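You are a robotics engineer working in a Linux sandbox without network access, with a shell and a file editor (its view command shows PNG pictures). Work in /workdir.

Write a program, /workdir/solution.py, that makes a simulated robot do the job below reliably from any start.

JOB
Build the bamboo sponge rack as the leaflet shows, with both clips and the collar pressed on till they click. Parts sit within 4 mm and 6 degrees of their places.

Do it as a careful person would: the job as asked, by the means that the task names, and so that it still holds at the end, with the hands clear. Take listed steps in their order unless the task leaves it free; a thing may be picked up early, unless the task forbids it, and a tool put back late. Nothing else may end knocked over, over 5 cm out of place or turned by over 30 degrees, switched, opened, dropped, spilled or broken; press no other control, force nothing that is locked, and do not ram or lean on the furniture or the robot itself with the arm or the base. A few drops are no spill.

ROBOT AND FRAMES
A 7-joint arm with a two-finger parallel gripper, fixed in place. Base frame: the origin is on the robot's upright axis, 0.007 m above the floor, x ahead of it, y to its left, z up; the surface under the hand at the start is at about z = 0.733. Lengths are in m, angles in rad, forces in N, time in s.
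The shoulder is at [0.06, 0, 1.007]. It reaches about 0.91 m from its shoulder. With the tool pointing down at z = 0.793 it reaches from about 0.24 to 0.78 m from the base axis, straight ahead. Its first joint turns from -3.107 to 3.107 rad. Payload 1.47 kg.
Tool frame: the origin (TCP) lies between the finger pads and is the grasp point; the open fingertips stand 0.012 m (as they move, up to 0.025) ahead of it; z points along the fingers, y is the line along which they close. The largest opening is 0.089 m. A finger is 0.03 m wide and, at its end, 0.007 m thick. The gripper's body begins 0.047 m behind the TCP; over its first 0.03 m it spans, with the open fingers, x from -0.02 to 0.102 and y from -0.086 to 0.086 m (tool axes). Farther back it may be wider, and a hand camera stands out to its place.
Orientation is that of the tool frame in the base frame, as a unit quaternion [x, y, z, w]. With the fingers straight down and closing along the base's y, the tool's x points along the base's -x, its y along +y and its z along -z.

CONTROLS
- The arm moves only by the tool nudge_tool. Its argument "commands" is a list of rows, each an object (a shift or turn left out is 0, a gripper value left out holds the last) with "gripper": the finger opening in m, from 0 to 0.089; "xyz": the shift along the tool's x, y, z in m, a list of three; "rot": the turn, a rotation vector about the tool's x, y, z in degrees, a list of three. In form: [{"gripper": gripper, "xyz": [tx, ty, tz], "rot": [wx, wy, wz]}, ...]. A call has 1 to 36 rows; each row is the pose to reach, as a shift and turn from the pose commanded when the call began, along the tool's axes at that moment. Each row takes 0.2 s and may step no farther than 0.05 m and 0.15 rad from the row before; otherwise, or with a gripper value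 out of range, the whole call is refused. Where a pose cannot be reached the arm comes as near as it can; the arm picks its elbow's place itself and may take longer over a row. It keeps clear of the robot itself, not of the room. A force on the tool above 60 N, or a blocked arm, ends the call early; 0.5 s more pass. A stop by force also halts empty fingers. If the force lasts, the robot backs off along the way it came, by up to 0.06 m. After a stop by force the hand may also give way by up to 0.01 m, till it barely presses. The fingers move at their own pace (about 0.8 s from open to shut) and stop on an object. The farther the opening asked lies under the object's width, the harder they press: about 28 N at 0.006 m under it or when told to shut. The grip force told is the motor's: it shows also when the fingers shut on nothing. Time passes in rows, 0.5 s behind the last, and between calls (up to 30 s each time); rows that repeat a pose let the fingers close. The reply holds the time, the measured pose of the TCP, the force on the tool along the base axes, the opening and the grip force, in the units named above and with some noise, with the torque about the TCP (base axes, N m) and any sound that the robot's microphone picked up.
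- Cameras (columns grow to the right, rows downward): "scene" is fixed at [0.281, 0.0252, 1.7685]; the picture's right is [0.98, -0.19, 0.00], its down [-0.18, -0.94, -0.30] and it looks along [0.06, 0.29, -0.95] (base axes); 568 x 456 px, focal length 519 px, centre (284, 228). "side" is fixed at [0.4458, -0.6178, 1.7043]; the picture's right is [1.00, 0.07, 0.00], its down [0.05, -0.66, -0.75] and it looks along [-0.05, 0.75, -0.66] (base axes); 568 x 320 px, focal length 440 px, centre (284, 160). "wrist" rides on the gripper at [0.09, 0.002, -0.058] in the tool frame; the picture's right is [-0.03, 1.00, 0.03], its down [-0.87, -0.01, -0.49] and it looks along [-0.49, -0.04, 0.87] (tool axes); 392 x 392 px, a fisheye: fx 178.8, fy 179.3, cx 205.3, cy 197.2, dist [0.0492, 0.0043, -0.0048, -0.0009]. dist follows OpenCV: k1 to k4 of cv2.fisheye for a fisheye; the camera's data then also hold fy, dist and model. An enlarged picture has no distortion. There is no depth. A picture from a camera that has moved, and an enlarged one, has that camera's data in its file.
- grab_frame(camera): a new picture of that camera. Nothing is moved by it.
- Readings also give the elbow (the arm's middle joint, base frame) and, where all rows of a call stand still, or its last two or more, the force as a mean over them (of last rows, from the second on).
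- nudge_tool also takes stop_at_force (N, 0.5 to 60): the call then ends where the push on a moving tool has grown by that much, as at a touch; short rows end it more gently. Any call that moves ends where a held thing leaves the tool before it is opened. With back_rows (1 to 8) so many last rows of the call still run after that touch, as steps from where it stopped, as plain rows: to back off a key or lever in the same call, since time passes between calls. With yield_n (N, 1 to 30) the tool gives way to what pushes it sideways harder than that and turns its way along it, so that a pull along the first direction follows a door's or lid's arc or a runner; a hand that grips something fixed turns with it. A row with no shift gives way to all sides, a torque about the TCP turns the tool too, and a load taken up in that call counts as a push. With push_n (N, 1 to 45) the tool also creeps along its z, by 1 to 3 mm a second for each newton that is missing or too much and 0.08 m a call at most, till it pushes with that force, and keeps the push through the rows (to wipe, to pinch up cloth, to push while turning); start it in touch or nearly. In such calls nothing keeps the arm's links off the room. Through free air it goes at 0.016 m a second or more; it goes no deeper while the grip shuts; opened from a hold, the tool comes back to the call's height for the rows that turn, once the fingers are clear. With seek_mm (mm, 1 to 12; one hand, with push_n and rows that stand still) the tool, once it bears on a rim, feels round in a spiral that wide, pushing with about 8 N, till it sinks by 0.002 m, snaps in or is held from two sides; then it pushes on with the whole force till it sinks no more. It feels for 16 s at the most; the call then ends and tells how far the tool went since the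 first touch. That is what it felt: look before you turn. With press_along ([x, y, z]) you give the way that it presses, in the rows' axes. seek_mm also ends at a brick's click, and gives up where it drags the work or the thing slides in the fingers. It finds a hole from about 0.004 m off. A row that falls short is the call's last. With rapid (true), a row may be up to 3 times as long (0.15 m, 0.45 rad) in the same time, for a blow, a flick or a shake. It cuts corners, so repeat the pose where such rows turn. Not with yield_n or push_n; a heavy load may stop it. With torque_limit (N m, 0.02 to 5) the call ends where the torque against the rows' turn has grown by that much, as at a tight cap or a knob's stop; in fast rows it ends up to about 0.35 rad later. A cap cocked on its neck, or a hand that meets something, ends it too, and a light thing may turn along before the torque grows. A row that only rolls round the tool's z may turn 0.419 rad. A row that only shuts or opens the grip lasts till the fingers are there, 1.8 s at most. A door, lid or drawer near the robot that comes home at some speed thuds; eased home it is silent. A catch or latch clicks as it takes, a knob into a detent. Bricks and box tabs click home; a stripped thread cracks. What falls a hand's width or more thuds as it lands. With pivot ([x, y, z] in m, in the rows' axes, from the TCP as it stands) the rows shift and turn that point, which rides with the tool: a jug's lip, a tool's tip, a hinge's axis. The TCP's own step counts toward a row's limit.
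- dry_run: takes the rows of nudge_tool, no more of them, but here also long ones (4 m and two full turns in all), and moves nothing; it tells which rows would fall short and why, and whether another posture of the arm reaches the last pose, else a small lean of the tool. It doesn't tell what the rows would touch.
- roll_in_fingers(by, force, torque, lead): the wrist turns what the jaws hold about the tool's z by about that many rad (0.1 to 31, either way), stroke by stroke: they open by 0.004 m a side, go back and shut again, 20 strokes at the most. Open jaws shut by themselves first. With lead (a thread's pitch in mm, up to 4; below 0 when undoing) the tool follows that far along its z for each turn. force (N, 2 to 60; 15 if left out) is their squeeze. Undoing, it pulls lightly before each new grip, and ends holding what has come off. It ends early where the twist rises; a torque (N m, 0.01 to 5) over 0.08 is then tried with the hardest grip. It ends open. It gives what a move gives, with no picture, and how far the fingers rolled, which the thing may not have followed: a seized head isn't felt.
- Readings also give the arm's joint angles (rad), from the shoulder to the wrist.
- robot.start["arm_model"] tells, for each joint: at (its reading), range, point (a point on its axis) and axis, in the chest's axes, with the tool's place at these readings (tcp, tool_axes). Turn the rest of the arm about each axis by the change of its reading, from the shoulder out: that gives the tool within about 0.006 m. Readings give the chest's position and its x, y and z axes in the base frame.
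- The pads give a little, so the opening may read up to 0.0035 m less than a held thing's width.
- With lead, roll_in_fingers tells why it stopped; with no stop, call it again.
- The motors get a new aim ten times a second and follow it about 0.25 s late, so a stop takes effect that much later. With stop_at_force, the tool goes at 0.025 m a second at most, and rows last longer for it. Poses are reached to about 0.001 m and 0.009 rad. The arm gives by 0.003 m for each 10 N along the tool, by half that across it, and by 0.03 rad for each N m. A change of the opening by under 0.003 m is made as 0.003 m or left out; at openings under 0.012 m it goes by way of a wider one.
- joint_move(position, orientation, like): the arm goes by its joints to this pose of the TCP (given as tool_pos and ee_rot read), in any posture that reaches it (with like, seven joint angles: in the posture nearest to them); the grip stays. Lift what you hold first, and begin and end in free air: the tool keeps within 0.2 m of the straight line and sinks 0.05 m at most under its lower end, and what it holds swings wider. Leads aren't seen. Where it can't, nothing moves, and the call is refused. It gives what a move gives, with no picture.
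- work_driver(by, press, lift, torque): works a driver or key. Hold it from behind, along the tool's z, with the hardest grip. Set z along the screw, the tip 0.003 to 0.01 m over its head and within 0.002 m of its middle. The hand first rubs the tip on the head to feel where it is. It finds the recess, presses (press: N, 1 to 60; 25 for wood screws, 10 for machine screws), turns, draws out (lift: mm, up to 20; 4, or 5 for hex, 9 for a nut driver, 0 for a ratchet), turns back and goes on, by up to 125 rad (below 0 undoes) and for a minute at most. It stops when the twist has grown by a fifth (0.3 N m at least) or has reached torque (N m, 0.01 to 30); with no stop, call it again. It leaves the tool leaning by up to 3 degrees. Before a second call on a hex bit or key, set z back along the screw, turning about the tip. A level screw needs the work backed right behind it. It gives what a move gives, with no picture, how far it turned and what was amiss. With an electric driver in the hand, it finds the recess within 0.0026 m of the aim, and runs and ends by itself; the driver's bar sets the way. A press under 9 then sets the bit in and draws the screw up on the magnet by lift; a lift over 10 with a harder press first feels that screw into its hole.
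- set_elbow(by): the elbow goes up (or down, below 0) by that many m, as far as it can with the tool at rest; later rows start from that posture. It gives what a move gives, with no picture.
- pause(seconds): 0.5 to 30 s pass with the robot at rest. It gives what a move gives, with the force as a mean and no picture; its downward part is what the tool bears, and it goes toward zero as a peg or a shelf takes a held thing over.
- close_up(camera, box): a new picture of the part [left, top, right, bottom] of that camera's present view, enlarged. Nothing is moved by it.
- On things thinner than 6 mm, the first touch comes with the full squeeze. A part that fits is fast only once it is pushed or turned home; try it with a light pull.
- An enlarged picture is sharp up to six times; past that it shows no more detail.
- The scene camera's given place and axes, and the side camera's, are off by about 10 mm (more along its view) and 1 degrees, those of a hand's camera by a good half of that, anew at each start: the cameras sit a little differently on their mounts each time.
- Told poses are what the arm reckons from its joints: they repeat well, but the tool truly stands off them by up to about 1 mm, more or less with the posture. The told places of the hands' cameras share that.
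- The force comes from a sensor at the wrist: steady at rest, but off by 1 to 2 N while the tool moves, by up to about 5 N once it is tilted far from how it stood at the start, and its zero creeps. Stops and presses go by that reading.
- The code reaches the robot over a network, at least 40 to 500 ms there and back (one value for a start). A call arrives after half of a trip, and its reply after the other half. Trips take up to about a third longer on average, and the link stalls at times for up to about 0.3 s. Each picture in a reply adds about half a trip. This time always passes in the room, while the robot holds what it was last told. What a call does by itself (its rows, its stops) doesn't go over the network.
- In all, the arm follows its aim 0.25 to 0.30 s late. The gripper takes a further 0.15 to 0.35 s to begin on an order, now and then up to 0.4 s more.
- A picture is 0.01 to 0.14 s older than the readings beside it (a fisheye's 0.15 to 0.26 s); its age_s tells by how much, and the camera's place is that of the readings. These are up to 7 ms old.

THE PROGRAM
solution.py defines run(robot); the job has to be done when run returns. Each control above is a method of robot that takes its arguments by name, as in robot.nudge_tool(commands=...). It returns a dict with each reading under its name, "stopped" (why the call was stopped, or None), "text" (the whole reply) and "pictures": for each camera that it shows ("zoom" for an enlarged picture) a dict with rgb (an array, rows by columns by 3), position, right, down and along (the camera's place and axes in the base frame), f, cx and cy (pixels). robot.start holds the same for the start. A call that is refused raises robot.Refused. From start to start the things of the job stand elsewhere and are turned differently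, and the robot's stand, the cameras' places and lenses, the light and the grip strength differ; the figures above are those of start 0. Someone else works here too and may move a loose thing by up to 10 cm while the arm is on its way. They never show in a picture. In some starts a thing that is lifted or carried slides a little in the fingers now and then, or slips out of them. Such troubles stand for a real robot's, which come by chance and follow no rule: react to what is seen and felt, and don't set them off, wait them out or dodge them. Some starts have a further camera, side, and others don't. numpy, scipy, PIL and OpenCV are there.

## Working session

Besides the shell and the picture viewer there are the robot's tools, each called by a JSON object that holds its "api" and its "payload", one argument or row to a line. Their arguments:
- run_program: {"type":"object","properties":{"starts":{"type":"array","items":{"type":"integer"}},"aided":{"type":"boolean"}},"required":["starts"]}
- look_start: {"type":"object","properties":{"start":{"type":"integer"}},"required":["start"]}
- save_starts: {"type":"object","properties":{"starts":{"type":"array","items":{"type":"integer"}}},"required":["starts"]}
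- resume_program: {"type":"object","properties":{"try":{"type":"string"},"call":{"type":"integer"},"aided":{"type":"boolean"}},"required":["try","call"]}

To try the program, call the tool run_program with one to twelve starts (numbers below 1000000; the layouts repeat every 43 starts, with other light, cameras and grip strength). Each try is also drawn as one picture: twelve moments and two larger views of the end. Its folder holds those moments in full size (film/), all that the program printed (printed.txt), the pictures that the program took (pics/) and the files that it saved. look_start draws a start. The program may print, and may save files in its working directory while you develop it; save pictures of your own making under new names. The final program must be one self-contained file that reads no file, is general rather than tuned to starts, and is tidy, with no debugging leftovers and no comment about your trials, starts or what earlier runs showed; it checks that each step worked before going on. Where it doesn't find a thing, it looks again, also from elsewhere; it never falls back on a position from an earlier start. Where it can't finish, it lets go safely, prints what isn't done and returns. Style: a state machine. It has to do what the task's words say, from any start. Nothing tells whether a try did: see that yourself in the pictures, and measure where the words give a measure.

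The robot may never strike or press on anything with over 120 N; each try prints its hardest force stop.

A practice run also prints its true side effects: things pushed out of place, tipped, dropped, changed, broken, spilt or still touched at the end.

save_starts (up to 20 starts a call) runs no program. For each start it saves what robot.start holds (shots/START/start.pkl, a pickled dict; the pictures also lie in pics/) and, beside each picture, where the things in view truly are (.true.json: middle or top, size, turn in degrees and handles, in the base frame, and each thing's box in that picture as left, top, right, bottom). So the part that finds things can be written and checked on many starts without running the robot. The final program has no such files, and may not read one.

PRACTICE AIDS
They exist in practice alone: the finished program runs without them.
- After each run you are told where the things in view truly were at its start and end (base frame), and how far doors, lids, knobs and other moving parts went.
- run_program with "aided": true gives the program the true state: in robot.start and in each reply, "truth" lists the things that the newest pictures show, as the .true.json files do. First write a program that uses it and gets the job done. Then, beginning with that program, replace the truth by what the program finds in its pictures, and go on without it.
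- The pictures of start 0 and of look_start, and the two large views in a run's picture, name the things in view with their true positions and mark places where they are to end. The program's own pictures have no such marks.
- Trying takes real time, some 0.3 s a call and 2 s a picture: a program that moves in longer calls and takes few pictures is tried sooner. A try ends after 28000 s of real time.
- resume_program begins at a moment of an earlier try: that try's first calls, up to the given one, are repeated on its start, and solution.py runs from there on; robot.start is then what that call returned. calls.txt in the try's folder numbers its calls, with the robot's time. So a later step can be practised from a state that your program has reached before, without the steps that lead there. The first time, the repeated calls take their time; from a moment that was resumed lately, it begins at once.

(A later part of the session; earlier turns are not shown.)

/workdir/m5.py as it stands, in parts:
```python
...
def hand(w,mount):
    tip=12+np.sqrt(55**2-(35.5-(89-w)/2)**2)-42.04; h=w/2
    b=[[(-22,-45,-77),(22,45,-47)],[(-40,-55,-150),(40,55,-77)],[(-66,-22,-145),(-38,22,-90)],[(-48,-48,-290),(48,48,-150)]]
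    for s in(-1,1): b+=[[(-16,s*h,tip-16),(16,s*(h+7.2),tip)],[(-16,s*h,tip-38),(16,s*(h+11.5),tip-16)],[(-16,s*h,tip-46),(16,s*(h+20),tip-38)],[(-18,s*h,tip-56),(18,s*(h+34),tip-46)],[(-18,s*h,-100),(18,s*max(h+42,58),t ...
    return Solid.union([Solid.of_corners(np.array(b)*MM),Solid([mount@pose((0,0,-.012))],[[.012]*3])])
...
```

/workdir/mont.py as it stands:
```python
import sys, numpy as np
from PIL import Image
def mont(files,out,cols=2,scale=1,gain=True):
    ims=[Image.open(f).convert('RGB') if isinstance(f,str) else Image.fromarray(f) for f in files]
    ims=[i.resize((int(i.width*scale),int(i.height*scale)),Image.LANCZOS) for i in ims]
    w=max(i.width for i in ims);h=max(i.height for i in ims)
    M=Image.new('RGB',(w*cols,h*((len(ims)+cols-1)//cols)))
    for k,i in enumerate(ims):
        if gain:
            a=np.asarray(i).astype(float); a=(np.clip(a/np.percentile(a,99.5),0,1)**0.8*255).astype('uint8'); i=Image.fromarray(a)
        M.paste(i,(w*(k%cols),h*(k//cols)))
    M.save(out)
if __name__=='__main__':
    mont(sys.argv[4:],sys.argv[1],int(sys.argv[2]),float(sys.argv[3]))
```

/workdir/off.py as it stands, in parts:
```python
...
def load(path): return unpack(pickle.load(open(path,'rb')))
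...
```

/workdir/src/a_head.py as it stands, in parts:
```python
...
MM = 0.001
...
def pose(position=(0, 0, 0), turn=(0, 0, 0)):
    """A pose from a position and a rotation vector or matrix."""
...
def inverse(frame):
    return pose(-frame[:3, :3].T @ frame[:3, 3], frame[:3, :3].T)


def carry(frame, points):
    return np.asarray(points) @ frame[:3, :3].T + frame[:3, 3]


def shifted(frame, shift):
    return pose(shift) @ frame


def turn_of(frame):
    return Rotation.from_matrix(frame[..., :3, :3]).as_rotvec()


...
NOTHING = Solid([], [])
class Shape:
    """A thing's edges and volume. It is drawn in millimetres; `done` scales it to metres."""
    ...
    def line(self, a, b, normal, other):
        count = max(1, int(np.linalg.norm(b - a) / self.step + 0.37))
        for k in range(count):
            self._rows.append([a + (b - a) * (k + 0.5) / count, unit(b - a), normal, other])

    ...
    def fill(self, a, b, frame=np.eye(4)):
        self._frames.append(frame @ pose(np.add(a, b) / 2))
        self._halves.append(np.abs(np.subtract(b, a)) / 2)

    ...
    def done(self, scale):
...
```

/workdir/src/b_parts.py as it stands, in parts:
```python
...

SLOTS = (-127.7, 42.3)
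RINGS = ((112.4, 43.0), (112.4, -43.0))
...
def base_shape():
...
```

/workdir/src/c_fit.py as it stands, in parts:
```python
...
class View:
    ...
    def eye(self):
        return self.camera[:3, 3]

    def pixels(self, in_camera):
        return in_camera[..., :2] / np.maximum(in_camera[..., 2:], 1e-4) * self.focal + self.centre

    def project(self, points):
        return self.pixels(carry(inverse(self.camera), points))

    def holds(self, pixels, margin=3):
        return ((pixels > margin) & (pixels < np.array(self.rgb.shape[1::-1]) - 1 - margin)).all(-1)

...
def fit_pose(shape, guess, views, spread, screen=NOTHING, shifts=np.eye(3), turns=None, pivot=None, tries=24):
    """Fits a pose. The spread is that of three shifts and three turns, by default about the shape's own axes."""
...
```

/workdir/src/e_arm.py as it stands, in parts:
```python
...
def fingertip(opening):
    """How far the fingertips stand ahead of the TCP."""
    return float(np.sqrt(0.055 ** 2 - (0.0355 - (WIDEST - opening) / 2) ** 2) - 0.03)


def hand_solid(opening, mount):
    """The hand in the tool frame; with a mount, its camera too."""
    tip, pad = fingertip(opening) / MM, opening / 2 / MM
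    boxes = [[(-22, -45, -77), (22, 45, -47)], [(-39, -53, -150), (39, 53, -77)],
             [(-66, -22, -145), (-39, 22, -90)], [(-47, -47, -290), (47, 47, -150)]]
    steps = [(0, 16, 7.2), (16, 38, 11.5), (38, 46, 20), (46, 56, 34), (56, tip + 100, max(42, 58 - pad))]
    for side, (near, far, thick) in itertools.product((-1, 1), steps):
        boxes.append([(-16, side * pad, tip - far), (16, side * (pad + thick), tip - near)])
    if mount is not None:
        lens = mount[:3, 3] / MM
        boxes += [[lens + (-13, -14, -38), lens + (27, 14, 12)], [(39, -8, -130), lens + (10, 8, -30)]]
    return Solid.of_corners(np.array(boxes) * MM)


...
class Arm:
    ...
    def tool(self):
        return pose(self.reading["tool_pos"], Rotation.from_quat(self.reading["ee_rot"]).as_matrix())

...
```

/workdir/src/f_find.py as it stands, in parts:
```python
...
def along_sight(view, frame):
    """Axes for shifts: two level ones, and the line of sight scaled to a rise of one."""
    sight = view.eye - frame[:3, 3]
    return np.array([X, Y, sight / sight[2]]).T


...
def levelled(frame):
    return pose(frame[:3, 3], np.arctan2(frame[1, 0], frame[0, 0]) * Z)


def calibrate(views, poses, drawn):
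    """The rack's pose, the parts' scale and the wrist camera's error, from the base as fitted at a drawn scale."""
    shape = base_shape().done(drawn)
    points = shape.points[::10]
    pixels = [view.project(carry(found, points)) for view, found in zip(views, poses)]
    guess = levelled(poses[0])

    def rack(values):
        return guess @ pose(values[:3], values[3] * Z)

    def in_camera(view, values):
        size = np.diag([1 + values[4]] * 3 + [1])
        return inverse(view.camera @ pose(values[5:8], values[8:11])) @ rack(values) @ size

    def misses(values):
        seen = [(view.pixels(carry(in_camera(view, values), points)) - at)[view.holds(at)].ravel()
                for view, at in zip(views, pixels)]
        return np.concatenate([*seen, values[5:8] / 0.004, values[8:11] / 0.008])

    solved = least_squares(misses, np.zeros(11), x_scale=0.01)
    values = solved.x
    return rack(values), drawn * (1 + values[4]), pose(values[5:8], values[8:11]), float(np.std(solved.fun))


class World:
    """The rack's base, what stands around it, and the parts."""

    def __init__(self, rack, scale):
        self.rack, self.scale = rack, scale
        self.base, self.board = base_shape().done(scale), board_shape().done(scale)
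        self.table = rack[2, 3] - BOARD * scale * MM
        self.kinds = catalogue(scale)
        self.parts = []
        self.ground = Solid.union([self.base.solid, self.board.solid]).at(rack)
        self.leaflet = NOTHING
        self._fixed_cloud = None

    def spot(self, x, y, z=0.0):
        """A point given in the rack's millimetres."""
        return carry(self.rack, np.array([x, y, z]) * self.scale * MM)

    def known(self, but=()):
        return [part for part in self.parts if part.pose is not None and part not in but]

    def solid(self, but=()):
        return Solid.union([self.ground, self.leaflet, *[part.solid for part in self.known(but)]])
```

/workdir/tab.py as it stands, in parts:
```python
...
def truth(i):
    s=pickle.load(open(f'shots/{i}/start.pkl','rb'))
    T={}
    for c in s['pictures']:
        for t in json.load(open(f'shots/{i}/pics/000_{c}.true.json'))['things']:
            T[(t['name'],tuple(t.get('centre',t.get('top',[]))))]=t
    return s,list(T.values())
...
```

View /tmp/a.png

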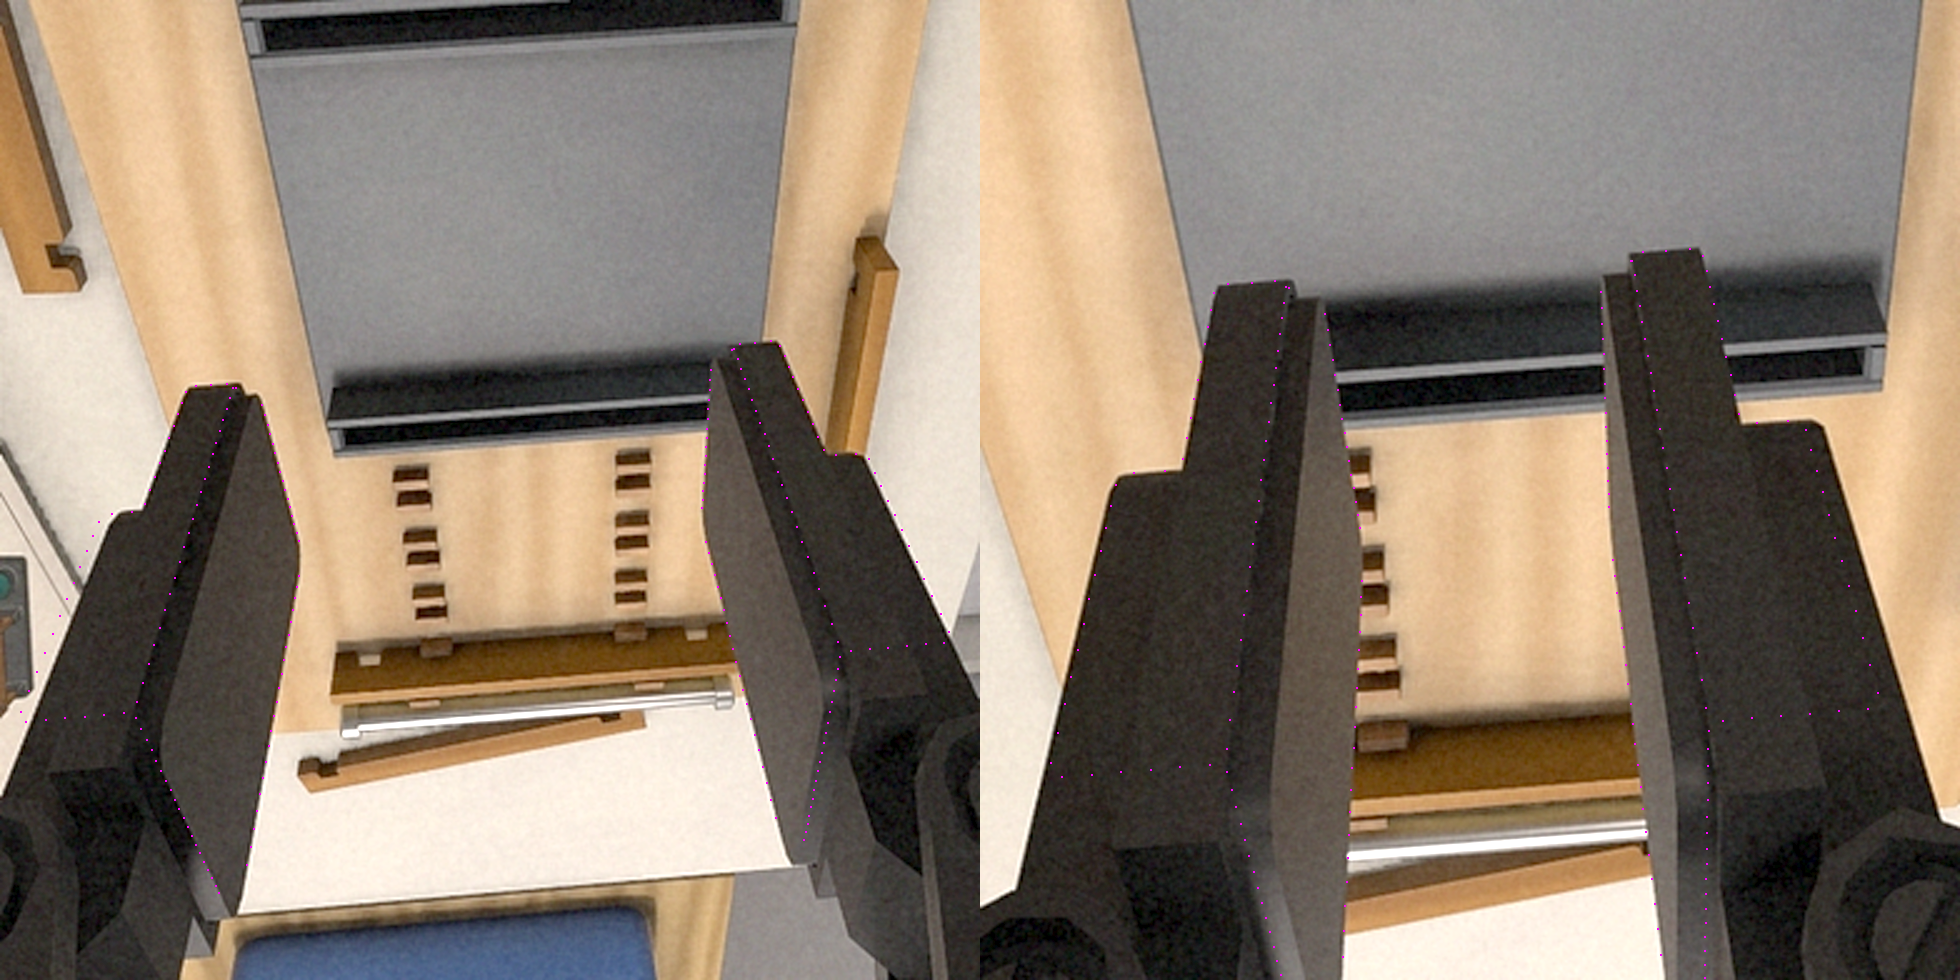

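```bash
cd /workdir
cat > t3.py <<'EOF'
from off import *
D=load('runs/008_start16/data.pkl')
mont([w[0].rgb for w in D['wrist']]+[v.rgb for v in D['tiles']],'/tmp/a.png',3,1.)
import tab
for i in (0,16,3,7):
    s,T=tab.truth(i)
    print([t for t in T if 'leaf' in t['name']], list(s['pictures']))
EOF
python3 t3.py
```

```text
[] ['scene', 'wrist', 'side']
[] ['scene', 'wrist', 'side']
[] ['scene', 'wrist', 'side']
[] ['scene', 'wrist', 'side']
```

View /tmp/a.png

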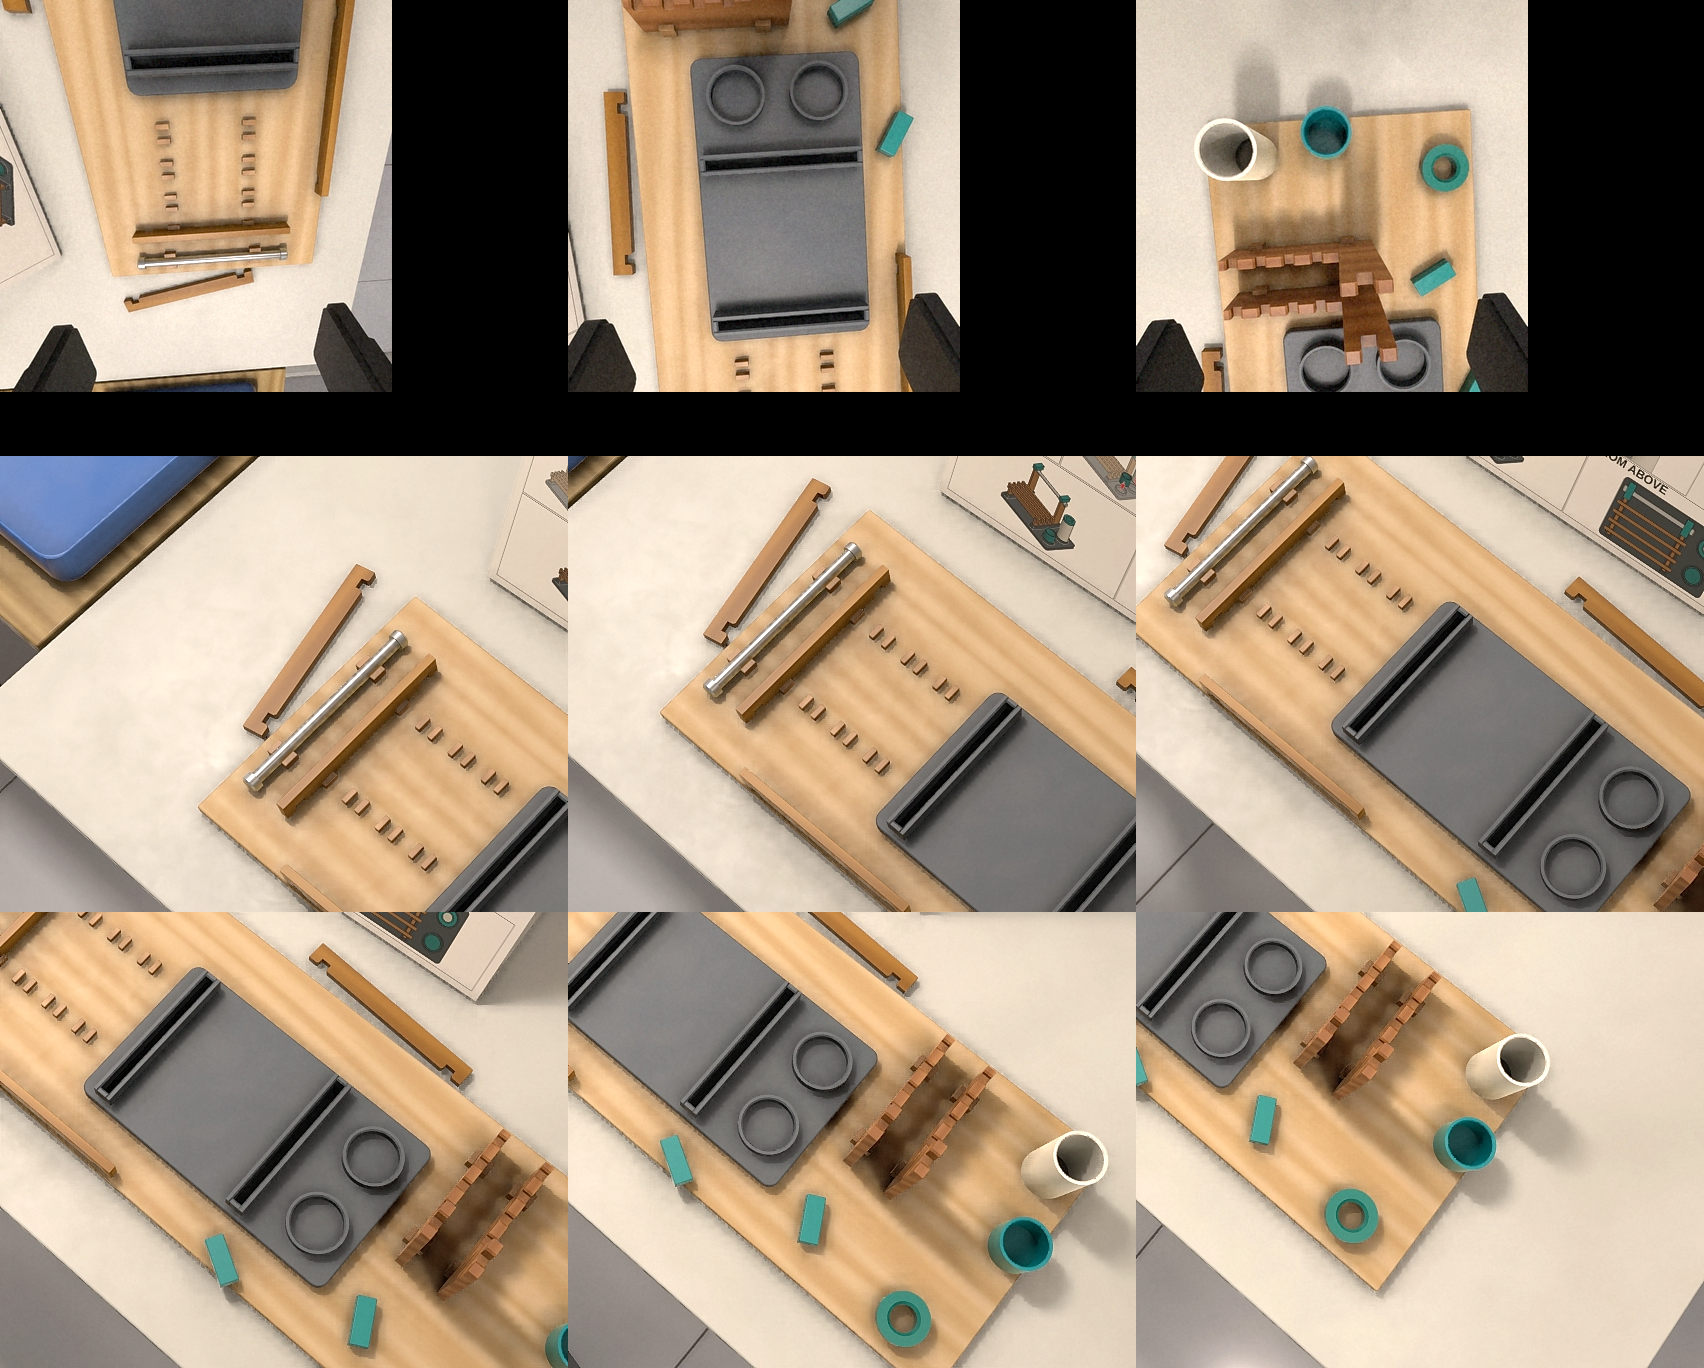

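```bash
cd /workdir && python3 - <<'EOF'
import re
p='src/e_arm.py'; s=open(p).read()
s=s.replace('''def hand_solid(opening, mount):''','''def finger_shape(opening):
    """The fingers' outline as the wrist camera sees it, in the tool frame."""
    shape = Shape(1.0)
    tip, pad = fingertip(opening) / MM, opening / 2 / MM
    chains = [[(15, 2.2, 0), (15, 7.2, 0), (15, 7.2, -15.8), (15, 10.5, -15.8)],
              [(13, 0, 0.2), (-14.8, 0, 0.2), (-14.8, 0, -30)]]
    for side, chain in itertools.product((-1, 1), chains):
        corners = np.add(chain, (0, pad, tip)) * (1, side, 1)
        for a, b in zip(corners, corners[1:]):
            shape.line(a, b, X, X)
        shape.fill((-14, side * (pad + 1), tip - 30), (14, side * (pad + 7), tip - 1))
    return shape.done(1)


def hand_solid(opening, mount):''')
open(p,'w').write(s)
p='src/f_find.py'; s=open(p).read()
a=s.index('def calibrate('); b=s.index('class World')
s=s[:a]+'''def calibrate(bases, hands):
    """The rack's pose, the parts' scale, the wrist camera's error and the misfit in pixels.

    `bases` holds (view, pose of the base as fitted at the usual scale), `hands` (view, fingers' shape, fitted pose).
    """
    shape = base_shape().done(USUAL_SCALE)
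    guess = levelled(bases[0][1])

    def rack(values):
        return guess @ pose(values[:3], values[3] * Z)

    def misses(values):
        sized = rack(values) @ np.diag([1 + values[4]] * 3 + [1])
        out = [values[5:8] / 0.004, values[8:11] / 0.008]
        for view, points, fitted, true in ([(view, shape.points[::10], at, sized) for view, at in bases]
                                           + [(view, hand.points[::2], at, view.tool) for view, hand, at in hands]):
            seen = view.project(carry(fitted, points))
            front = inverse(view.camera @ pose(values[5:8], values[8:11]))
            out.append((view.pixels(carry(front @ true, points)) - seen)[view.holds(seen)].ravel())
        return np.concatenate(out)

    solved = least_squares(misses, np.zeros(11), x_scale=0.01)
    values = solved.x
    return rack(values), USUAL_SCALE * (1 + values[4]), pose(values[5:8], values[8:11]), float(np.std(solved.fun))


'''+s[b:]
open(p,'w').write(s)
p='src/b_parts.py'; s=open(p).read()
s=s.replace('SLOTS = (','USUAL_SCALE = 0.96\nSLOTS = (')
open(p,'w').write(s)
EOF
cat > t4.py <<'EOF'
from off import *
D=load('runs/008_start16/data.pkl')
hands=[]
for v in D['fingers']:
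    v.camera=v.tool@D['mount']; v.blind=NOTHING; sh=finger_shape(v.opening)
    T,f=fit_pose(sh,v.tool,[v],[.004,.004,.007,.01,.01,.01],shifts=v.camera[:3,:3],tries=200); print(f.support,f.values*1e3); hands.append((v,sh,T))
rack,scale,err,rms=calibrate(list(zip(D['cal'],D['Ps'])),hands); print(rack[:3,3]*1e3,np.degrees(turn_of(rack)),scale*310,err[:3,3]*1e3,np.degrees(turn_of(err)),rms)
W=World(rack,scale)
v=D['scene_base']; Bs=D['Bs']
T,f=fit_pose(W.base,shifted(Bs,(scale/.96-1)*(Bs[:3,3]-v.eye)),[v],[.001,.001,.005,.01,.01,.003],shifts=along_sight(v,Bs)); print(f.support,f.spread*1e3)
told=v.camera.copy(); cam=rack@inverse(T)@told; e=inverse(told)@cam; print(e[:3,3]*1e3,np.degrees(turn_of(e)))
L=D['leaflet']; L.camera=cam
def ray(v,u): return v.camera[:3,:3]@np.r_[(np.array(u)-v.centre)/v.focal,1]
def on(v,u,z): r=ray(v,u); return v.eye+r*(z-v.eye[2])/r[2]
px=lambda x,y:((x-738)/1.3,(y-592)/1.3)
A=on(L,px(744,787),W.table);B=on(L,px(1085,1014),W.table);C=on(L,px(1186,876),W.table);Tp=on(L,px(1265,742),W.table+.265)
F=pose((A+B)/2,np.arctan2(*(B-A)[1::-1])*Z); print([carry(inverse(F),p)*1e3 for p in (A,B,C,Tp)],carry(inverse(rack),F[:3,3]))
t=carry(inverse(F),Tp); lean=np.arctan2(t[2],t[1]); print(np.degrees(lean),np.hypot(t[1],t[2]))
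xs,ys=np.meshgrid(np.arange(-230,230,.5),np.arange(320,-20,-.5))
P=carry(F@pose(turn=lean*X),np.stack([xs,ys,0*xs],-1)*MM)
mont([cv2.remap(L.rgb,L.project(P).astype('f'),None,cv2.INTER_CUBIC)],'/tmp/a.png',1)
EOF
python3 t4.py; grep -l leaflet shots/*/pics/*.true.json | head -40 | tr '\n' ' '
```

```text
0.8874052166938782 [-1.12  2.45 -6.24  1.72  3.08  4.86]
0.7407715320587158 [-1.1   2.54 -6.09  1.76  3.69  4.95]
[420.73 428.13 748.41] [  0.     0.   -46.79] 293.21134823668547 [ 0.06 -3.45  6.78] [-0.59  0.48 -0.28] 0.2397237852560235
0.7150188088417053 [0.05 0.05 0.39 2.22 1.78 0.54]
[-0.78  9.23  4.34] [-0.27  0.73  0.17]
[array([-208.8,   -0. ,    0. ]), array([208.8,   0. ,   0. ]), array([208.54, 187.74,   0.  ]), array([207.82, 147.03, 265.  ])] [-0.12  0.23 -0.01]
60.9766080846605 0.30305743680823233
shots/17/pics/000_scene.true.json shots/17/pics/000_side.true.json shots/17/pics/000_wrist.true.json shots/43/pics/000_scene.true.json shots/43/pics/000_side.true.json shots/43/pics/000_wrist.true.json shots/44/pics/000_scene.true.json shots/44/pics/000_side.true.json shots/44/pics/000_wrist.true.json shots/49/pics/000_scene.true.json shots/49/pics/000_side.true.json shots/49/pics/000_wrist.true.json shots/57/pics/000_scene.true.json shots/57/pics/000_side.true.json shots/57/pics/000_wrist.true.json 
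```

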